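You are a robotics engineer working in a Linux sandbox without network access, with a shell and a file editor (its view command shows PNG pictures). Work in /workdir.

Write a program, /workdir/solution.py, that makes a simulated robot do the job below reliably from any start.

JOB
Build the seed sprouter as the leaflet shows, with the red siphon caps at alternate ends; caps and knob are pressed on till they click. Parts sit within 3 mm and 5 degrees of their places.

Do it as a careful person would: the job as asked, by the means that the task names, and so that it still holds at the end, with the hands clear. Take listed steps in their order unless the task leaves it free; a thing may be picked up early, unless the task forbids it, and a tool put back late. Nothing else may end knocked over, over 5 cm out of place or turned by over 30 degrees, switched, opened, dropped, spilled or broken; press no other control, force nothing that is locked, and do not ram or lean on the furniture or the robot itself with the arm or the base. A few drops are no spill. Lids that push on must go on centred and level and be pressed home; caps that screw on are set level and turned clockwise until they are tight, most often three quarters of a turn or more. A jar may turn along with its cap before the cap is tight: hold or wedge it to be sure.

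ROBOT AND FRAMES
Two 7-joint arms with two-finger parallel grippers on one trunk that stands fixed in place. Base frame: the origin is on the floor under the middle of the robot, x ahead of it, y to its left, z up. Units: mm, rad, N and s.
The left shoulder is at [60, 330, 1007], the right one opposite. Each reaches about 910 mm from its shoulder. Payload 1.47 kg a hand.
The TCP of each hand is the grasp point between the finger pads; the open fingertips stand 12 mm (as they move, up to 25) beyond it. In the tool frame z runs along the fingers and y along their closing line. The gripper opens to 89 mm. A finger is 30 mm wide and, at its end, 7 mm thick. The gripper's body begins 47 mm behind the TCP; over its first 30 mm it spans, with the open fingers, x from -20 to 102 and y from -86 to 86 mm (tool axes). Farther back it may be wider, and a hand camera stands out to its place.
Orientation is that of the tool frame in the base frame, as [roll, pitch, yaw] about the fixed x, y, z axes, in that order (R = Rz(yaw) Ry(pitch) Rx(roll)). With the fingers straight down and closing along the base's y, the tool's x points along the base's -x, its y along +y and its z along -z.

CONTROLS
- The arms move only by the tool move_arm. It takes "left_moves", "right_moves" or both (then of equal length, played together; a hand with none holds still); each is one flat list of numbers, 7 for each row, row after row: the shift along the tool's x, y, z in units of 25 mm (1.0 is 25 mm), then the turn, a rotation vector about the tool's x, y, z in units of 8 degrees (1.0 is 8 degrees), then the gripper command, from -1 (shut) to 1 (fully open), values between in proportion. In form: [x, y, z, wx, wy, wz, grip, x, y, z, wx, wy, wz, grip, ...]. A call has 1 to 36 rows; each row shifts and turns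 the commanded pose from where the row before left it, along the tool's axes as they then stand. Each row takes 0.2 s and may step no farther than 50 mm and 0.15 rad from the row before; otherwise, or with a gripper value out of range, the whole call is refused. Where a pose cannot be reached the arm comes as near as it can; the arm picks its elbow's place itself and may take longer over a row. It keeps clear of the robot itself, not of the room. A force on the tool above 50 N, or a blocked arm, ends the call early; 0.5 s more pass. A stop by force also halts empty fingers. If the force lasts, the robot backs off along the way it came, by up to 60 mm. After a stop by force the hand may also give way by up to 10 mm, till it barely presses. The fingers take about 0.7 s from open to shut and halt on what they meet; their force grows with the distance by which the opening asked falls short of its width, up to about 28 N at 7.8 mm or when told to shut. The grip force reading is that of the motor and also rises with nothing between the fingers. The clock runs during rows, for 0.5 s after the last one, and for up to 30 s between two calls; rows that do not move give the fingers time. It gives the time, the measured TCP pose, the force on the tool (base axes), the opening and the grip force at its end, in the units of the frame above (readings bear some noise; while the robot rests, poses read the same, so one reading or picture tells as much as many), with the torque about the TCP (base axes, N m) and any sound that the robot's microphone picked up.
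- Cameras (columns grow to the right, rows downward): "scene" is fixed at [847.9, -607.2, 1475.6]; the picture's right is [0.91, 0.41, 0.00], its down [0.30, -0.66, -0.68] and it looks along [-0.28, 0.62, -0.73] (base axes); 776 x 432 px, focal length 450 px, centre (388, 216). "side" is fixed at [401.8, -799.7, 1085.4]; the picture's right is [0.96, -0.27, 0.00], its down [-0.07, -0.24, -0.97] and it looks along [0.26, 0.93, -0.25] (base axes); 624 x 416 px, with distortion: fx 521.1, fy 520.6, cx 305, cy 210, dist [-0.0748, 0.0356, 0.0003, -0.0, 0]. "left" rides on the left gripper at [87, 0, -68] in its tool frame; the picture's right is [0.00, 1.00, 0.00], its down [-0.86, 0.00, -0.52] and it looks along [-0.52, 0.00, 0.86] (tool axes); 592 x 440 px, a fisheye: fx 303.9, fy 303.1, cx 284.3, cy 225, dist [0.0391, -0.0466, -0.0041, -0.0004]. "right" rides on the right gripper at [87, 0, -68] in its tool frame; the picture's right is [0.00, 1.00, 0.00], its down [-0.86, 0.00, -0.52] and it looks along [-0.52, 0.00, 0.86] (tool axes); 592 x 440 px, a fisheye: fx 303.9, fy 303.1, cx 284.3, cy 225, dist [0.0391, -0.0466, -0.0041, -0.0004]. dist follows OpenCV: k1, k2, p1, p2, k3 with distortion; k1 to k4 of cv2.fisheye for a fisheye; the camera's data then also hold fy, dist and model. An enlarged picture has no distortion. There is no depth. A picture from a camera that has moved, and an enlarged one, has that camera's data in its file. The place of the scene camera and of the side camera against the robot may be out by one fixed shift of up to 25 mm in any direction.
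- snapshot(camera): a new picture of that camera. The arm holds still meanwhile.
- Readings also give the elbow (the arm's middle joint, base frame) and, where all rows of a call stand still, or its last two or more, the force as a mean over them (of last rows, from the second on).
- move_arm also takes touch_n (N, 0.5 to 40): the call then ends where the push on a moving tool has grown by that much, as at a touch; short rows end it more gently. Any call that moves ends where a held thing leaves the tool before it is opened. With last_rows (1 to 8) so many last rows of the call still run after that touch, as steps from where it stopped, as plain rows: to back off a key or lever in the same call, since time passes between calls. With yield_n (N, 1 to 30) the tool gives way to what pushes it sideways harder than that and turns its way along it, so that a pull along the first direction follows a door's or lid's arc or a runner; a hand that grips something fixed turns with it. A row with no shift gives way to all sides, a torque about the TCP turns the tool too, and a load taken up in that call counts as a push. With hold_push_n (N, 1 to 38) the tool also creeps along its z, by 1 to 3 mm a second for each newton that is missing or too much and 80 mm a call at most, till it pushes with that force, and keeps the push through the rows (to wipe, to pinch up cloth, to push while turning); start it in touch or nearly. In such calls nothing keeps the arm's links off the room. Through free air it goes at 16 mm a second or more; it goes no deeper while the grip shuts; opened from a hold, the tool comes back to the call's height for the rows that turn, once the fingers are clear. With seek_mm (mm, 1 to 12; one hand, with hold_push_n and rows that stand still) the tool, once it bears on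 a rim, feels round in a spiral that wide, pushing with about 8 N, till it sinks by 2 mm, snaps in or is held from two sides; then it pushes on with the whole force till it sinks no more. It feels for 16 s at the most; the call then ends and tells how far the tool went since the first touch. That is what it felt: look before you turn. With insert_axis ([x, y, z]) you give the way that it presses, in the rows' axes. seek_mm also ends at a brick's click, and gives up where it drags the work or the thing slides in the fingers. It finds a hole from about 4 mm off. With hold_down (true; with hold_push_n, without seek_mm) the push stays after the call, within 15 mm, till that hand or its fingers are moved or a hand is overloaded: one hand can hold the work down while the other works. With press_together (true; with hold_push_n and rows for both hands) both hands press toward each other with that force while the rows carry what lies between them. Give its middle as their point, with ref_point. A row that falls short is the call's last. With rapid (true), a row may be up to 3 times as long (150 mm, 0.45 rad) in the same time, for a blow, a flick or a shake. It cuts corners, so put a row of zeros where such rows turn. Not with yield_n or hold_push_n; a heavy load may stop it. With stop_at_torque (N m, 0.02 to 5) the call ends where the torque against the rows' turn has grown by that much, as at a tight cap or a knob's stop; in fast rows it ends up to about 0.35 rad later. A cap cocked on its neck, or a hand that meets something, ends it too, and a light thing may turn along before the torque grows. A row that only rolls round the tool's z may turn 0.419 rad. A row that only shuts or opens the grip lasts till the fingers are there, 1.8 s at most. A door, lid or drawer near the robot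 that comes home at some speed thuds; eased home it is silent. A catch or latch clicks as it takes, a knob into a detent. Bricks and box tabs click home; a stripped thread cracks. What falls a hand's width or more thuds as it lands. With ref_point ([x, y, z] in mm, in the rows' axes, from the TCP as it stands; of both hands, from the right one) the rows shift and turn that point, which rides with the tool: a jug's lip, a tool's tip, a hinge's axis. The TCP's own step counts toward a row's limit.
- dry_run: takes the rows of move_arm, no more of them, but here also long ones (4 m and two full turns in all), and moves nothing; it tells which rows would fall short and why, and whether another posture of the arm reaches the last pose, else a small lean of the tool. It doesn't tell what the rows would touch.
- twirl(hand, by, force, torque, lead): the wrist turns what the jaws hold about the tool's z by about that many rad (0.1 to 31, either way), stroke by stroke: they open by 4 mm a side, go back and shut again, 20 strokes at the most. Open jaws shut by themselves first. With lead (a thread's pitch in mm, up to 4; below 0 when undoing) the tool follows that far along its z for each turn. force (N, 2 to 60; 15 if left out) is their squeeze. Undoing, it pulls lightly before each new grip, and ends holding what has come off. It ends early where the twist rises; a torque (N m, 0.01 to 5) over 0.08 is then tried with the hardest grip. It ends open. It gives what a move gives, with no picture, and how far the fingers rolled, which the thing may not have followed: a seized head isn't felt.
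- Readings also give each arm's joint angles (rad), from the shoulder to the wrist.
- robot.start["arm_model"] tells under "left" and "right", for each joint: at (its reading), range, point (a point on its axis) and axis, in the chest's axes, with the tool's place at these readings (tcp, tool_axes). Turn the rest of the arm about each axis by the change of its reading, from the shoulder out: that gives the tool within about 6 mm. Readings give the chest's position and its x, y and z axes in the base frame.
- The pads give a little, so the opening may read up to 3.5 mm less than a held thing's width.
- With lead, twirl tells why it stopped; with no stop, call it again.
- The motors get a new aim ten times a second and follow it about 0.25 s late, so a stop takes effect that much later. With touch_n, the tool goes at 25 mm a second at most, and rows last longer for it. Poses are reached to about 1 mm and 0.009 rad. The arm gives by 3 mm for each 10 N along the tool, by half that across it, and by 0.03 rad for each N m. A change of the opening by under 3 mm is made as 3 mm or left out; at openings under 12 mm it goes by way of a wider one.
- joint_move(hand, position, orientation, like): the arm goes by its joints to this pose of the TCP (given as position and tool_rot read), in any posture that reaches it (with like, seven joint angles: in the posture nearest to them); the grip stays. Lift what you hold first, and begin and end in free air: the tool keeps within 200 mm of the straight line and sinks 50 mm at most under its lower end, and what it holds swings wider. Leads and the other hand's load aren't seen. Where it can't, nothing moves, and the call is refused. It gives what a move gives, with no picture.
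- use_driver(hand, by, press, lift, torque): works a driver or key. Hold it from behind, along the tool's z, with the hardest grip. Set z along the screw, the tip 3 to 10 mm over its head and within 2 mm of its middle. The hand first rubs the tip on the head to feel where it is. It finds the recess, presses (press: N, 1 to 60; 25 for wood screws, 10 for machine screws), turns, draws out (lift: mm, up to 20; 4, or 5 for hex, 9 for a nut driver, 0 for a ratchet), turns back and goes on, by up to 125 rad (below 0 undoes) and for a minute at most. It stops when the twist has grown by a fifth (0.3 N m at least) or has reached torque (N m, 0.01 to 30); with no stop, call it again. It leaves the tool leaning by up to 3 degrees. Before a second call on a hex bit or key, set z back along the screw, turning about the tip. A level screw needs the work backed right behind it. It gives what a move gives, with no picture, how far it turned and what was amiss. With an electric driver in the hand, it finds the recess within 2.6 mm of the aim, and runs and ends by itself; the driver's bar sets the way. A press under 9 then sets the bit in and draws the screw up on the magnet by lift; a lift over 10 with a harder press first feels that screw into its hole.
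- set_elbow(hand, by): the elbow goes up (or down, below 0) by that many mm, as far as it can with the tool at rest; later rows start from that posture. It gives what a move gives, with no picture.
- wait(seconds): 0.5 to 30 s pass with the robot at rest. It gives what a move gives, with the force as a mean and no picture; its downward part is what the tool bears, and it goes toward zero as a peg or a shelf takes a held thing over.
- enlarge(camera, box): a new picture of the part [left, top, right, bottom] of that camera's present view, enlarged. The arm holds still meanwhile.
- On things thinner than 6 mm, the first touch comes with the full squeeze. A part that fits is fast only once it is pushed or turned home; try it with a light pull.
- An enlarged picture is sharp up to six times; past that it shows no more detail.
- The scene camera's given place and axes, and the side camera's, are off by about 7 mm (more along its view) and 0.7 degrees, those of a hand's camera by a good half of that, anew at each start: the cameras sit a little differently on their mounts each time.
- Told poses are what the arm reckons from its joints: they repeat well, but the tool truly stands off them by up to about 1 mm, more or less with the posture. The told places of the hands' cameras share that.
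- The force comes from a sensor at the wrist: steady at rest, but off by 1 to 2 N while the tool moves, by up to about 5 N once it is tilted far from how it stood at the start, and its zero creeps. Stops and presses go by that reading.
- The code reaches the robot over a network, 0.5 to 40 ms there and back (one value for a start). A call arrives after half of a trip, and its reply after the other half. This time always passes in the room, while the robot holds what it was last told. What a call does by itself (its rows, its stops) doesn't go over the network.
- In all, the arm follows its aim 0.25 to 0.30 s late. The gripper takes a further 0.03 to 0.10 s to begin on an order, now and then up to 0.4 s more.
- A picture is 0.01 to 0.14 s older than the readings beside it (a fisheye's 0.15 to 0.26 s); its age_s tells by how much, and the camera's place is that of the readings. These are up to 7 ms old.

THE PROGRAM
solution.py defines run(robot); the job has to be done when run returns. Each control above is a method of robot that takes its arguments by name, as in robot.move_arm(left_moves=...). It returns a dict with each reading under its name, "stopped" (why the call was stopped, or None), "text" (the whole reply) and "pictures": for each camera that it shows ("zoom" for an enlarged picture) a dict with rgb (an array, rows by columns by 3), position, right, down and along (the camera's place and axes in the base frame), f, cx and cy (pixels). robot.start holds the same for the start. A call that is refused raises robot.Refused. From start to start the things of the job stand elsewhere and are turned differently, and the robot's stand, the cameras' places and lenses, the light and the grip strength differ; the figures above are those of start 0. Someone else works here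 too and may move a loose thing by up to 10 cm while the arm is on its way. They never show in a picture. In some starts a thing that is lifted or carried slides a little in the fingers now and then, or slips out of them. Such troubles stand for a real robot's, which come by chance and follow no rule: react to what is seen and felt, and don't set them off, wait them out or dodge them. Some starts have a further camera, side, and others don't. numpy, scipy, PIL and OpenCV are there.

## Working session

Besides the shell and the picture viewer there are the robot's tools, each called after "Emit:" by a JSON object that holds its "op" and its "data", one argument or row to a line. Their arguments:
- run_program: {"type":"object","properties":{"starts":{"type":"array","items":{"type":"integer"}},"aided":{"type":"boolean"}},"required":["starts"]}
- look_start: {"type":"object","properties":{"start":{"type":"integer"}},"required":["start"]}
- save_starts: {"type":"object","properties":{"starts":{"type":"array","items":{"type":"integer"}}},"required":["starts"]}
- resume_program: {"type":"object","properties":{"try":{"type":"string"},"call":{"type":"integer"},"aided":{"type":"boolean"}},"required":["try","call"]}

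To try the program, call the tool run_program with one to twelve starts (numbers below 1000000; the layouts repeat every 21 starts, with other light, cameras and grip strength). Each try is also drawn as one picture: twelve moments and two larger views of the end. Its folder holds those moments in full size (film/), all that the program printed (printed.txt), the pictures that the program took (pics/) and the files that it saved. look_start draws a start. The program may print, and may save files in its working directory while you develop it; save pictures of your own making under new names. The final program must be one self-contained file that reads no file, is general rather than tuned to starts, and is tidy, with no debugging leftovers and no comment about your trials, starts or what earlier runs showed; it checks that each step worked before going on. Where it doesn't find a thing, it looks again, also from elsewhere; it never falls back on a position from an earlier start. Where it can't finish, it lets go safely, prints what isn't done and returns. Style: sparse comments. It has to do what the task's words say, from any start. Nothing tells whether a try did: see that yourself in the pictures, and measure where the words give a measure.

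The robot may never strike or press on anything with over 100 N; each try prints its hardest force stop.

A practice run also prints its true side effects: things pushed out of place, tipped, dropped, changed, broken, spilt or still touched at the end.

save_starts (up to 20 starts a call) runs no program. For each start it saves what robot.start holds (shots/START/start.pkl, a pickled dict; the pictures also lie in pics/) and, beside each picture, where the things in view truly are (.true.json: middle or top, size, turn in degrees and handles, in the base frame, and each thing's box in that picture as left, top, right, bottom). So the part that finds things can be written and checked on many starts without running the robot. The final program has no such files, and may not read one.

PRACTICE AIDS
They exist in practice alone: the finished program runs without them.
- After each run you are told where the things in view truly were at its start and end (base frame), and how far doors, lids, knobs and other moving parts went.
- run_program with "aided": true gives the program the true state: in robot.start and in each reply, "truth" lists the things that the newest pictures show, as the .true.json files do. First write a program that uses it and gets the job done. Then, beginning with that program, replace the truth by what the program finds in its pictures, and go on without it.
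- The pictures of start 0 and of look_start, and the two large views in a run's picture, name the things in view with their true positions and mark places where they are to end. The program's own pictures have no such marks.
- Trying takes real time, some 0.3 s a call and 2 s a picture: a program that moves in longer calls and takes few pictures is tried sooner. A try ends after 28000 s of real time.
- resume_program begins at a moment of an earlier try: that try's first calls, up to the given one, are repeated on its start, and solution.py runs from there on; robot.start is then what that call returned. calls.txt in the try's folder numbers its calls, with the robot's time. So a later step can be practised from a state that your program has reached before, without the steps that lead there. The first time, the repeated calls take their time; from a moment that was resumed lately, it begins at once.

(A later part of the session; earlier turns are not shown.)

```bash
cd /workdir; cat dev/f_plan.py; cat dev/judge.py dev/t.py
```

```text
# What stands where, and how the hands get to it.

ORDER = [TRAY, DIVIDER, CAP] * 3 + [TANK, LID, KNOB]
REGRASP = 1.3


class Part:
    def __init__(self, shape, T):
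        self.shape, self.pose = shape, T
        self.known = False

    @property
    def centre(self):
        return apply(self.pose, self.shape.middle)

    @property
    def toppled(self):
        return self.shape is not self.shape.kind


def tool_on(grip, lean):
    """The tool's pose in a part's frame; a leaning hand holds a small part near the low corner of its pads."""
    x, y, z, yaw, room, _ = grip
    R = hand_down(yaw, lean)
    along = -np.sign(lean) * min(room, abs(lean))
    z += (PAD - abs(along)) * np.sin(np.radians(abs(lean)))
    return pose((x, y, z) - R @ (along, 0, TIP), R)


def tool_round(centre, height, yaw, lean):
    """The tool's pose that pinches the middle of a small part, at a height over the ground, from any side."""
    R, sin, cos = hand_down(yaw, lean), np.sin(np.radians(abs(lean))), np.cos(np.radians(lean))
    along = np.clip(PAD - (height - 1 - 3 * cos) / (sin + 1e-6), 0, 10)
    depth = (height - 1 - (PAD - along) * sin) / cos
    return pose(centre - R @ (-np.sign(lean) * along, 0, TIP - depth), R)


def lowest_tip(T):
    return apply(T, [(-PAD, 0, TIP), (PAD, 0, TIP)])[:, 2].min()


class Scene:
    def __init__(self):
        self.board = None
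        self.loose = []
        self.holders, self.cloth = [], np.zeros((0, 2))
        self.stack, self.top = [], None
        self.divided, self.lean = False, np.zeros(2)
        self.failed = []

    @property
    def ground(self):
        return self.board[2, 3] + BOARD.height

    def without(self, *parts):
        rest = copy.copy(self)
        rest.loose = [part for part in self.loose if part not in parts]
        return rest

    def stack_height(self):
        """How far the underside of the stack's top part is above the board."""
        return sum(shape.height - FOOT for shape in self.stack[:-1])

    def skyline(self):
        """A height that nothing on the board reaches."""
        return -np.inf if self.board is None else self.ground + self.stack_height() + BASIN.height

    def stack_box(self, depth=0.0):
        top = self.stack[-1].height + (PIN_TOP - LID.height) * (self.stack[-1] is LID) - depth
        below = self.stack_height()
        return self.top @ pose((0, 0, (top - below) / 2)), np.array([68, 48, (top + below) / 2])

    def stack_boxes(self):
        if not self.stack:
            return []
        shape = self.stack[-1]
        if shape is LID:
            return [self.stack_box(PIN_TOP - LID.height + 4)]
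        walls = [((x, 0, 19), (1.5, 48, 19)) for x in (-66.5, 66.5)] + [((0, y, 19), (68, 1.5, 19)) for y in (-46.5, 46.5)]
        walls += [((0, 0, 19.5), (1.5, 45, 12))] * self.divided
        return [self.stack_box(shape.height), *((self.top @ pose(c), np.array(half)) for c, half in walls)]

    def over_board(self, T, margin=0.0):
        return (np.abs(apply(inv(self.board), T[:3, 3])[:2]) < BOARD.half[:2] - margin).all()

    def on_board(self, part):
        return self.over_board(part.pose) and abs(part.pose[2, 3] - self.ground) < 6

    def astray(self, part):
        """Whether a part is a divider that stands outside the holders."""
        return part.shape is DIVIDER and all(np.linalg.norm((part.pose - T)[:2, 3]) > 10 for T, _ in self.holders)

    def surfaces(self):
        """The board and the table under it."""
        return [BOARD.box(self.board), (self.board @ pose((250, 0, -50)), np.array([430.0, 900, 50]))]

    def room(self):
        """The leaflet behind the board, and the space beyond the board's ends."""
        leaflet = self.board @ pose((280, 0, 135), rot((0, np.radians(35), 0))), np.array([15.0, 200, 175])
        ends = [(self.board @ pose((0, y, 300)), np.array([500.0, 50, 400])) for y in (-700, 680)]
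        return [leaflet, *ends]

    def obstacles(self, but=None):
        parts = [part.shape.box(part.pose) for part in self.loose if part is not but]
        return self.room() + self.stack_boxes() + parts

    def effort(self, arm, T, gap, rise, obstacles):
        """How awkward it is to come down to a tool pose; infinite where it can't be done."""
        strain = max(arm.strain(T), arm.strain(raised(T, rise)))
        if strain >= 1 or gaps(arm.bulk(T), self.surfaces() + self.holders).min() < 5:
            return np.inf
        height = lowest_tip(T) - self.ground
        room = gaps(arm.body(T, gap), obstacles + self.holders * int(height < 8) + self.surfaces()[:int(height < -5)]).min()
        if room < 1:
            return np.inf
        cloth = (self.cloth - apply(T, UP * TIP)[:2]) @ rot(UP * yaw_of(T @ pose(R=hand_down(0))))[:2, :2]
        snag = (np.abs(cloth + (5, 0)) < (PAD + 9, gap / 2 + 10)).all(1).sum() / 25
        again = sum(np.linalg.norm((F - T)[:2, 3]) < 70 and np.abs(F - T)[:3, :3].max() < 0.2 for F in self.failed)
        climb = (at_height(T, z) for z in np.arange(T[2, 3] + rise, self.skyline() + 60, 25))
        hemmed_in = any(gaps(arm.body(arm.within_reach(P), gap), obstacles).min() < 3 for P in climb if arm.strain(P) > 0.97)
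        return strain ** 2 + 2 * ramp(room, 12, 0) ** 2 + 0.02 * abs(arm.twist(T) - 3) + snag + 0.6 * again + 2 * hemmed_in

    def plan(self, part, targets, arms):
        """The effort of the easiest way to bring a part to one of the targets, and the way: arm, grasp and both poses."""
        shape, obstacles = part.shape, self.obstacles(part)
        best = np.inf, None
        for lean, arm, grip in itertools.product(shape.leans, arms, shape.grips):
            G = tool_on(grip, lean)
            cost = shape.leans[lean] + grip[-1]
            choice = []
            for poses, rise in (([part.pose], 45), (targets or [part.pose], 50)):
                if cost < best[0]:
                    poses = [T @ S for T in poses for S in shape.turns]
                    costs = [self.effort(arm, T @ G, shape.opening, rise, obstacles) for T in poses]
                    cost += min(costs)
                    choice.append(poses[np.argmin(costs)])
            if cost < best[0]:
                best = cost, (arm, G, *choice)
        return best

    def route(self, arm, B):
        """The lowest way to B on which the hand and its load stay in reach and clear of things."""
        A = arm.aim
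        obstacles = self.obstacles(arm.load) + self.holders + [(raised(T, -8), half) for T, half in self.surfaces()]

        def room(T):
            return gaps(arm.volume(T), obstacles).min() if arm.strain(T) < 1 else -np.inf

        def lowest(T, floor):
            heights = floor + np.arange(0, 300, 10)
            return next((z for z in heights if room(arm.within_reach(at_height(T, z))) > 18), floor)

        straight = [A, *arm.sweep(A, B)]
        ends = min(room(A), room(B))
        best = min(0.5, ends - 1), None
        for rise in (0, None, 40, 100, 170, 240):
            way = straight[1:]
            if rise is not None:
                heights = [lowest(T, rise + (min(A[2, 3], B[2, 3]) if arm.load else T[2, 3])) for T in straight[1:-1]]
                heights = maximum_filter1d([A[2, 3], *heights, B[2, 3]], 3)
                climb, descent = ([(T, z) for z in np.arange(T[2, 3] + 40, top - 20, 40)]
                                  for T, top in ((A, heights[0]), (B, heights[-1])))
                way = [arm.within_reach(at_height(T, z)) for T, z in [*climb, *zip(straight, heights), *descent[::-1]]] + [B]
            steps = [(P, Q) for P, Q in zip([A, *way], way) if np.abs(P - Q).max() > 1e-6]
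            way = [Q for _, Q in steps]
            least = min((room(T) for P, Q in steps for T in between(P, Q, 18)), default=ends)
            if least >= min(12, ends - 1):
                return way
            best = max(best, (least, way), key=lambda option: option[0])
        if not best[1]:
            self.failed.append(B)
            raise Trouble("there is no clear way for the hand")
        return best[1]

    def free_places(self, shape, yaws, but=None):
        """Poses all over the board, with the distance from each to the fixed things and to every loose part."""
        places = [at_height(self.board @ flat(x, y, 0, yaw), self.ground) for yaw in yaws
                  for y in np.arange(-330, 331, 10) for x in np.arange(-145, 140, 5 if shape in CONTAINERS else 10)]
        extent = np.abs(np.array([inv(self.board)[:3, :3] @ T[:3, :3] for T in places])) @ shape.half
        inside = np.abs(apply(inv(self.board), [T[:3, 3] for T in places]))[:, 0] + extent[:, 0] < BOARD.half[0] - 4
        places = [T for T, ok in zip(places, inside) if ok]
        boxes = [shape.box(T) for T in places]
        fixed = gaps(boxes, self.room() + self.holders + ([self.stack_box()] if self.stack else [])).min(1)
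        return places, fixed, {part: gaps(boxes, [part.shape.box(part.pose)])[:, 0] for part in self.loose if part is not but}

    def seats(self, shape):
        """The poses in which a part belongs on the stack. A tray goes on the one below end for end."""
        below = self.stack[-1]
        if shape is CAP:
            return [self.top @ flat(*POST[:2], FLOOR - 0.6)]
        if shape in (DIVIDER, KNOB):
            return [self.top @ flat(0, 0, FLOOR if shape is DIVIDER else LID.height)]
        return [self.top @ S @ flat(0, 0, below.height - FOOT, np.pi) for S in below.turns]

    def nearest(self, shape):
        parts = [part for part in self.loose if part.shape.kind is shape]
        return sorted(parts, key=lambda part: np.linalg.norm(part.pose[:2, 3] - self.top[:2, 3]))

    def rehearse(self, site, gone, arms):
        """The effort of the whole build at a site."""
        trial = self.without(*gone)
        trial.stack, trial.top = [BASIN], site
        total = 0
        for shape in ORDER:
            for part in trial.nearest(shape)[:1]:
                total += min(trial.plan(part, trial.seats(shape), arms)[0], 3)
                trial.loose.remove(part)
            if shape in STACKED:
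                trial.top, trial.stack = trial.seats(shape)[0], [*trial.stack, shape]
        return total

    def building_site(self, basin, arms):
        """A place for the basin that both arms reach, and the small parts that are in its way."""
        places, fixed, apart = self.free_places(BASIN, np.radians([90, 60, 120, 0]), basin)
        xy = np.array([T[:2, 3] for T in places])
        reach = np.max([np.linalg.norm(xy - arm.shoulder[:2], axis=1) for arm in arms], 0)
        cost = (np.maximum(reach - 620, 0) / 70) ** 3 + 0.5 * np.abs([T[0, 0] for T in places]) + 5 * ramp(fixed, 40, 15)
        near = {part: gap < (45 if part.shape is KNOB else 32) for part, gap in apart.items() if part.shape.round}
        for part, gap in apart.items():
            if part in near:
                cost += np.where(near[part], 1.2, 0.3 * ramp(gap, 70, 30))
            else:
                cost += 3 * ramp(gap, 35, 10) + 100 * (gap < 10)
        options = []
        for i in cheapest(cost, xy, 5):
            in_way = [part for part in near if near[part][i]]
            options.append((cost[i] + 0.5 * self.rehearse(places[i], [basin, *in_way], arms), places[i], in_way))
        return min(options, key=lambda option: option[0])[1:]

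    def resting_places(self, part, arms, count=3, keep_off=()):
        """Free places on the board where a part can be put down and taken up again, the handiest first."""
        shape = part.shape
        places, fixed, apart = self.free_places(shape, np.arange(0, TURN / len(shape.turns) - 0.01, TURN / 8), part)
        xy = np.array([T[:2, 3] for T in places])
        reach = np.min([np.linalg.norm(xy - arm.shoulder[:2], axis=1) for arm in arms], 0)
        gap = np.min([fixed, *apart.values()], 0)
        cost = ramp(reach, 570, 720) * 3 + 3 * ramp(gap, 45, 10) + np.linalg.norm(xy - part.pose[:2, 3], axis=1) / 300
        cost += 3 * ramp(BOARD.half[0] - np.abs(apply(inv(self.board), [T[:3, 3] for T in places])[:, 0]), 60, 15)
        for box in [*keep_off, *([self.stack_box()] if self.stack else [])]:
            cost += 5 * ramp(gaps([shape.box(T) for T in places], [box])[:, 0], 70, 30)
        cost[gap < 8] = np.inf
        return [places[i] for i in cheapest(cost, np.c_[xy, [40 * yaw_of(T) for T in places]], count)]

    def handier_places(self, part, targets, arms, effort):
        """Places from which a part is brought to the targets with much less than the given effort."""
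        places = self.resting_places(part, arms, 14)
        costs = [self.without(part).plan(Part(part.shape, T), targets, arms)[0] for T in places]
        return [T for T, cost in zip(places, costs) if cost < min(effort - REGRASP, min(costs) + 0.6)]

    def tipping(self, part, arms):
        """An arm and the tool's poses to take up a toppled cap or knob and to set it down turned toward upright."""
        shape, obstacles, centre = part.shape, self.obstacles(part), part.centre
        inverted = len(shape.turns) > 1
        places = [T[:3, 3] + shape.middle for T in self.without(part).resting_places(Part(shape.kind, part.pose), arms, 8)]
        best = 8, None
        for arm, (first, last) in itertools.product(arms, ((47, -28), (-28, 47))):
            yaws = range(0, 360, 15) if inverted else [np.degrees(yaw_of(part.pose)) + 180 * (first < last)]
            takes = [tool_round(centre, shape.half[2], yaw, first) for yaw in yaws]
            costs = [self.effort(arm, A, shape.opening, 45, obstacles) for A in takes]
            A = takes[np.argmin(costs)]
            for place, yaw in itertools.product(places if min(costs) < best[0] else [], range(0, 360, 30)):
                B = pose(place, hand_down(yaw, last)) @ pose(-apply(inv(A), centre))
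                B = raised(B, max(0, self.ground - lowest_tip(B)))
                ends = [B, tool_round(place, shape.half[0], yaw, first)] if inverted else [B]
                cost = min(costs) + sum(self.effort(arm, T, shape.opening, 45, obstacles) for T in ends)
                if cost < best[0]:
                    best = cost, (arm, A, B)
        return best[1]

    def slides(self, part):
        """The shortest ways, as lists of shifts, on which a part can slide over the board to the places round it."""
        in_way = self.obstacles(part) + self.holders
        least = np.minimum(gaps([part.shape.box(part.pose)], in_way), 4) - 1
        axes = rot(UP * yaw_of(part.pose))[:, :2] * 10
        ways, cells = {(0, 0): [np.zeros(3)]}, [(0, 0)]
        for i, j in cells:
            for cell in ((i + 1, j), (i - 1, j), (i, j + 1), (i, j - 1)):
                T = shifted(part.pose, axes @ cell)
                if cell not in ways and len(ways[i, j]) < 17 and self.over_board(T, 25):
                    if (gaps([part.shape.box(T)], in_way) > least).all():
                        ways[cell] = [*ways[i, j], axes @ cell]
                        cells.append(cell)
        return [ways[i, j] for i, j in cells[1:] if i % 2 == j % 2 == 0]

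    def dragging(self, part, targets, arms):
        """An arm, its pose with the fingertips on a part, and the shifts that bring the part to where it can be taken."""
        shape, rest = part.shape, self.without(part)
        obstacles = rest.obstacles()
        top = pose(apply(part.pose, UP * shape.height))
        hands = [(arm, top @ tool_on((0, 0, 0, yaw, PAD, 0), lean), cost)
                 for arm in arms for yaw in range(0, 360, 30) for lean, cost in LEANS.items()]
        hands = [(arm, T, cost + self.effort(arm, T, 0, 45, obstacles)) for arm, T, cost in hands]
        best = np.inf, None
        for way in self.slides(part):
            there = len(way) / 5
            if there < best[0]:
                there += rest.plan(Part(shape, shifted(part.pose, way[-1])), targets, arms)[0]
            for arm, T, cost in hands:
                if there + cost / 3 < best[0]:
                    cost += max(self.effort(arm, shifted(T, v), 0, 45, obstacles) for v in way[2::2])
                    best = min(best, (there + cost / 3, (arm, T, way)), key=lambda option: option[0])
        return best[1]

    def meeting(self, giver, taker):
        """The tools' poses in which one hand takes by its faces a divider that the other holds by its edges."""
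        obstacles = self.obstacles(giver.load) + self.surfaces()
        held = giver.held @ FLAT_DIVIDER.frame @ pose(DIVIDER.middle)
        ways = [held @ pose(R=np.diag(signs)) @ pose(-DIVIDER.middle) for signs in ((1, 1, 1), (-1, 1, -1), (1, -1, -1), (-1, -1, 1))]
        grasps = [(D, tool_on(grip, lean), lean) for D in ways for grip in DIVIDER.grips[1:] for lean in (0, -16, 16)]
        best = np.inf, None
        for x, y, z, yaw in itertools.product((590, 650), range(-200, 201, 100), range(100, 301, 50), (150, 180, 210)):
            A = pose((x, y, self.ground + z), hand_down(yaw) @ rot((-giver.side * np.pi / 4, 0, 0)))
            for D, G, lean in grasps:
                B = A @ D @ G
                poses = [(arm, T @ pose(-UP * back)) for arm, T in ((giver, A), (taker, B)) for back in (0, 50)]
                strain = max(arm.strain(T) for arm, T in poses)
                cost = strain + z / 400 + abs(y) / 1000 + abs(yaw - 180) / 300 + abs(lean) / 50
                if cost < best[0] and strain < 0.9 and B[2, 2] < 0:
                    hands = giver.body(A, 40), taker.body(B, 20)
                    if gaps(*hands).min() > 3 and gaps(hands[0] + hands[1], obstacles).min() > 25:
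                        best = cost, (A, D, G)
        if not best[1]:
            raise Trouble("the hands can't meet")
        return best[1]


def cheapest(cost, where, count):
    """The indices of the lowest costs at places that lie apart."""
    cost, best = cost.copy(), []
    while len(best) < count and cost.min() < np.inf:
        best.append(np.argmin(cost))
        cost[np.linalg.norm(where - where[best[-1]], axis=1) < 28] = np.inf
    return best
"judge.py globs: checks the true end state of aided runs, and lists troubles"
import sys,glob,pickle,re,numpy as np
for g in sys.argv[1:]:
  for d in sorted(glob.glob('/workdir/runs/'+g)):
    N=open(d+'/notes.txt').read().split('\n')
    tr=[l[:70] for l in N if re.search('TROUBLE|CRASH|RETRY|REFUSED|drag|offered|thud',l)]
    chk=[l for l in N if ' check ' in l]
    print(d.split('/')[-1],'slid',sum('SLID' in l for l in N),'checks',len(chk),'|',' ; '.join(tr))
import pickle,glob,sys,os
for f in sorted(glob.glob('/workdir/dev/[a-h]_*.py')): exec(compile(open(f).read(),f,'exec'))
np.set_printoptions(precision=2,suppress=True,linewidth=170)
def draw(view,shape,T,fit=None,scale=1,img=None,gamma=0.7):
    im=(255*(view.rgb/255).clip(0,1)**gamma).astype('uint8') if img is None else img
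    if scale!=1 and img is None: im=cv2.resize(im,None,fx=scale,fy=scale,interpolation=cv2.INTER_CUBIC)
    idx=edge_clues(view,shape,T,2,())[4]
    for i in idx:
        a,b=[(view.project(apply(T,p))+.5)*scale-.5 for p in (shape.start[i]*.75+shape.end[i]*.25,shape.start[i]*.25+shape.end[i]*.75)]
        cv2.line(im,tuple(np.int32(a*16)),tuple(np.int32(b*16)),(255,0,255),1,cv2.LINE_AA,4)
    return im
def show(ims,cols,size=None,out='/tmp/m.png'):
    if size: ims=[cv2.resize(i,(size,int(size*i.shape[0]/i.shape[1])),interpolation=cv2.INTER_AREA) for i in ims]
    h=max(i.shape[0] for i in ims); w=max(i.shape[1] for i in ims)
    W=np.zeros((h*((len(ims)+cols-1)//cols),w*cols,3),'uint8')
    for k,i in enumerate(ims): W[k//cols*h:k//cols*h+i.shape[0],k%cols*w:k%cols*w+i.shape[1]]=i
    cv2.imwrite(out,W[...,::-1])
def things(L):
    T={(t['name'],tuple(t['centre'])):t for l in L for t in l[4]}
    return [t for k,t in sorted(T.items())]
def tpose(t): return flat(*t['centre'][:2],t['centre'][2]-t['size'][2]/2,np.radians(t['yaw']))
D=[1,1,1,57.3,57.3,57.3]
def rect(v,T,x0,x1,y0,y1,z,k=14,g=5):
    xs,ys=np.meshgrid(np.arange(x0,x1,1/k),np.arange(y1,y0,-1/k))
    im=v.sample(v.project(apply(T,np.dstack([xs,ys,xs*0+z]))))
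    im=(255*(im/np.percentile(im,99.9)).clip(0,1)**.8).astype('uint8')
    for x in range(int(x0),int(x1)):
        if x%g==0: im[::4,int((x-x0)*k)]=(255,0,255)
    for y in range(int(y0)+1,int(y1)):
        if y%g==0: im[int((y1-y)*k),::4]=(255,0,255)
    return im
def fcal(L,h):
    l=[l for l in L if l[0]=='fingers' and l[1]==h][0]
    C=inv(l[2])@camera_pose(l[3]); v=View(l[3],C)
    f=Fit([v],FINGERS,np.eye(4),spread(8,8,.4,.4),(12,8,5,3,1.5,1))
    return inv(C)@inv(f.pose)@C
DEG=np.array(D)
def note(*a,**k): pass
SH={s.name:s for s in (BASIN,TRAY,TANK,LID,DIVIDER,CAP,KNOB)}
def load(run):
    return pickle.load(open(glob.glob(f'/workdir/runs/{run}/log.pkl')[0],'rb'))
def pic(L,call):
    p=dict(list(L['calls'][call][2]['pictures'].values())[0]); p['rgb']=cv2.imdecode(p['rgb'],1); return p
def fitview(L,i):
    f=L['fits'][i]; return View(pic(L,f['call']),f['camera'],f['hand'],f.get('balance',bal(L,f['call']))),SH[f['shape']].ways[f.get('way',0)],f['pose']
def drawfit(L,i,size=500,crop=None):
    v,sh,T=fitview(L,i); im=draw(v,sh,T,scale=2)
    if crop:
        c=(v.project(apply(T,sh.middle))*2).astype(int); x,y=np.clip(c-crop,0,np.array(im.shape[1::-1])-2*crop); im=im[y:y+2*crop,x:x+2*crop]
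    im=cv2.resize(im,(size,int(size*im.shape[0]/im.shape[1])),interpolation=cv2.INTER_AREA)
    cv2.putText(im,'%d %s'%(i,L['fits'][i]['line'][:34]),(4,14),0,.45,(255,255,0),1); return im

def bal(L,call):
    h=L['calls'][call][1]['camera']
    if ('bal',h) not in L:
        k=[i for i,c in enumerate(L['calls']) if c[0]=='snapshot' and c[1]['camera']==h][0]
        rgb=pic(L,k)['rgb'].reshape(-1,3)+1.
        grey = rgb[(rgb.max(1) < 1.35 * rgb.min(1)) & (rgb[:, 1] > np.median(rgb[:, 1])) & (rgb.max(1) < 250)]
        L['bal',h]=np.median(grey.mean(1, keepdims=True) / grey, 0)
    return L['bal',h]
NM={'drip basin':BASIN,'seed tray':TRAY,'water tank':TANK,'sprouter lid':LID,'divider':DIVIDER,'siphon cap':CAP,'lid knob':KNOB}
class Fake:
    def __init__(s,L): s.L,s.start,s.k=L,L['start'],0
    def _p(s,key):
        s.k+=1; return {'pictures':{key:pic(s.L,s.k-1)}}
    def snapshot(s,camera): return s._p(camera)
    def enlarge(s,camera,box): return s._p('zoom')
def surveys(L):
    "arms, [(call, views, truth)]"
    r=Fake(L); arms={h:Arm(r,h) for h in('left','right')}; C=L['calls']
    def at(k,h):
        j=max(i for i in range(k) if C[i][0] in('move_arm','joint_move') and 'stopped' in C[i][2]); arms[h].read(C[j][2]); r.k=k
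    for n in L['notes']:
        w=n.split()
        if len(w)>2 and w[1]=='fingers': at(int(w[0])-1,w[2]); arms[w[2]].calibrated=arms[w[2]].calibrate()
    out=[]; prev=0
    for n in L['notes']:
        w=n.split()
        if len(w)>2 and w[1]=='survey':
            V=[]; truth={}; eyes=[]
            for k in range(int(w[0])-1,prev-1,-1):
                if C[k][0]=='snapshot':
                    h=C[k][1]['camera']; at(k,h)
                    if arms[h].tcp[2,3]<985 or arms[h].gap<80: break
                    if any(np.linalg.norm(arms[h].tcp[:3,3]-e)<5 for e in eyes): continue
                    eyes.append(arms[h].tcp[:3,3]); V.append(arms[h].look())
                    for t in C[k][2].get('truth',[]): truth[t['name'],tuple(t['centre'])]=t
            out.append((int(w[0]),V[::-1],list(truth.values()))); prev=int(w[0])
    return arms,out
```

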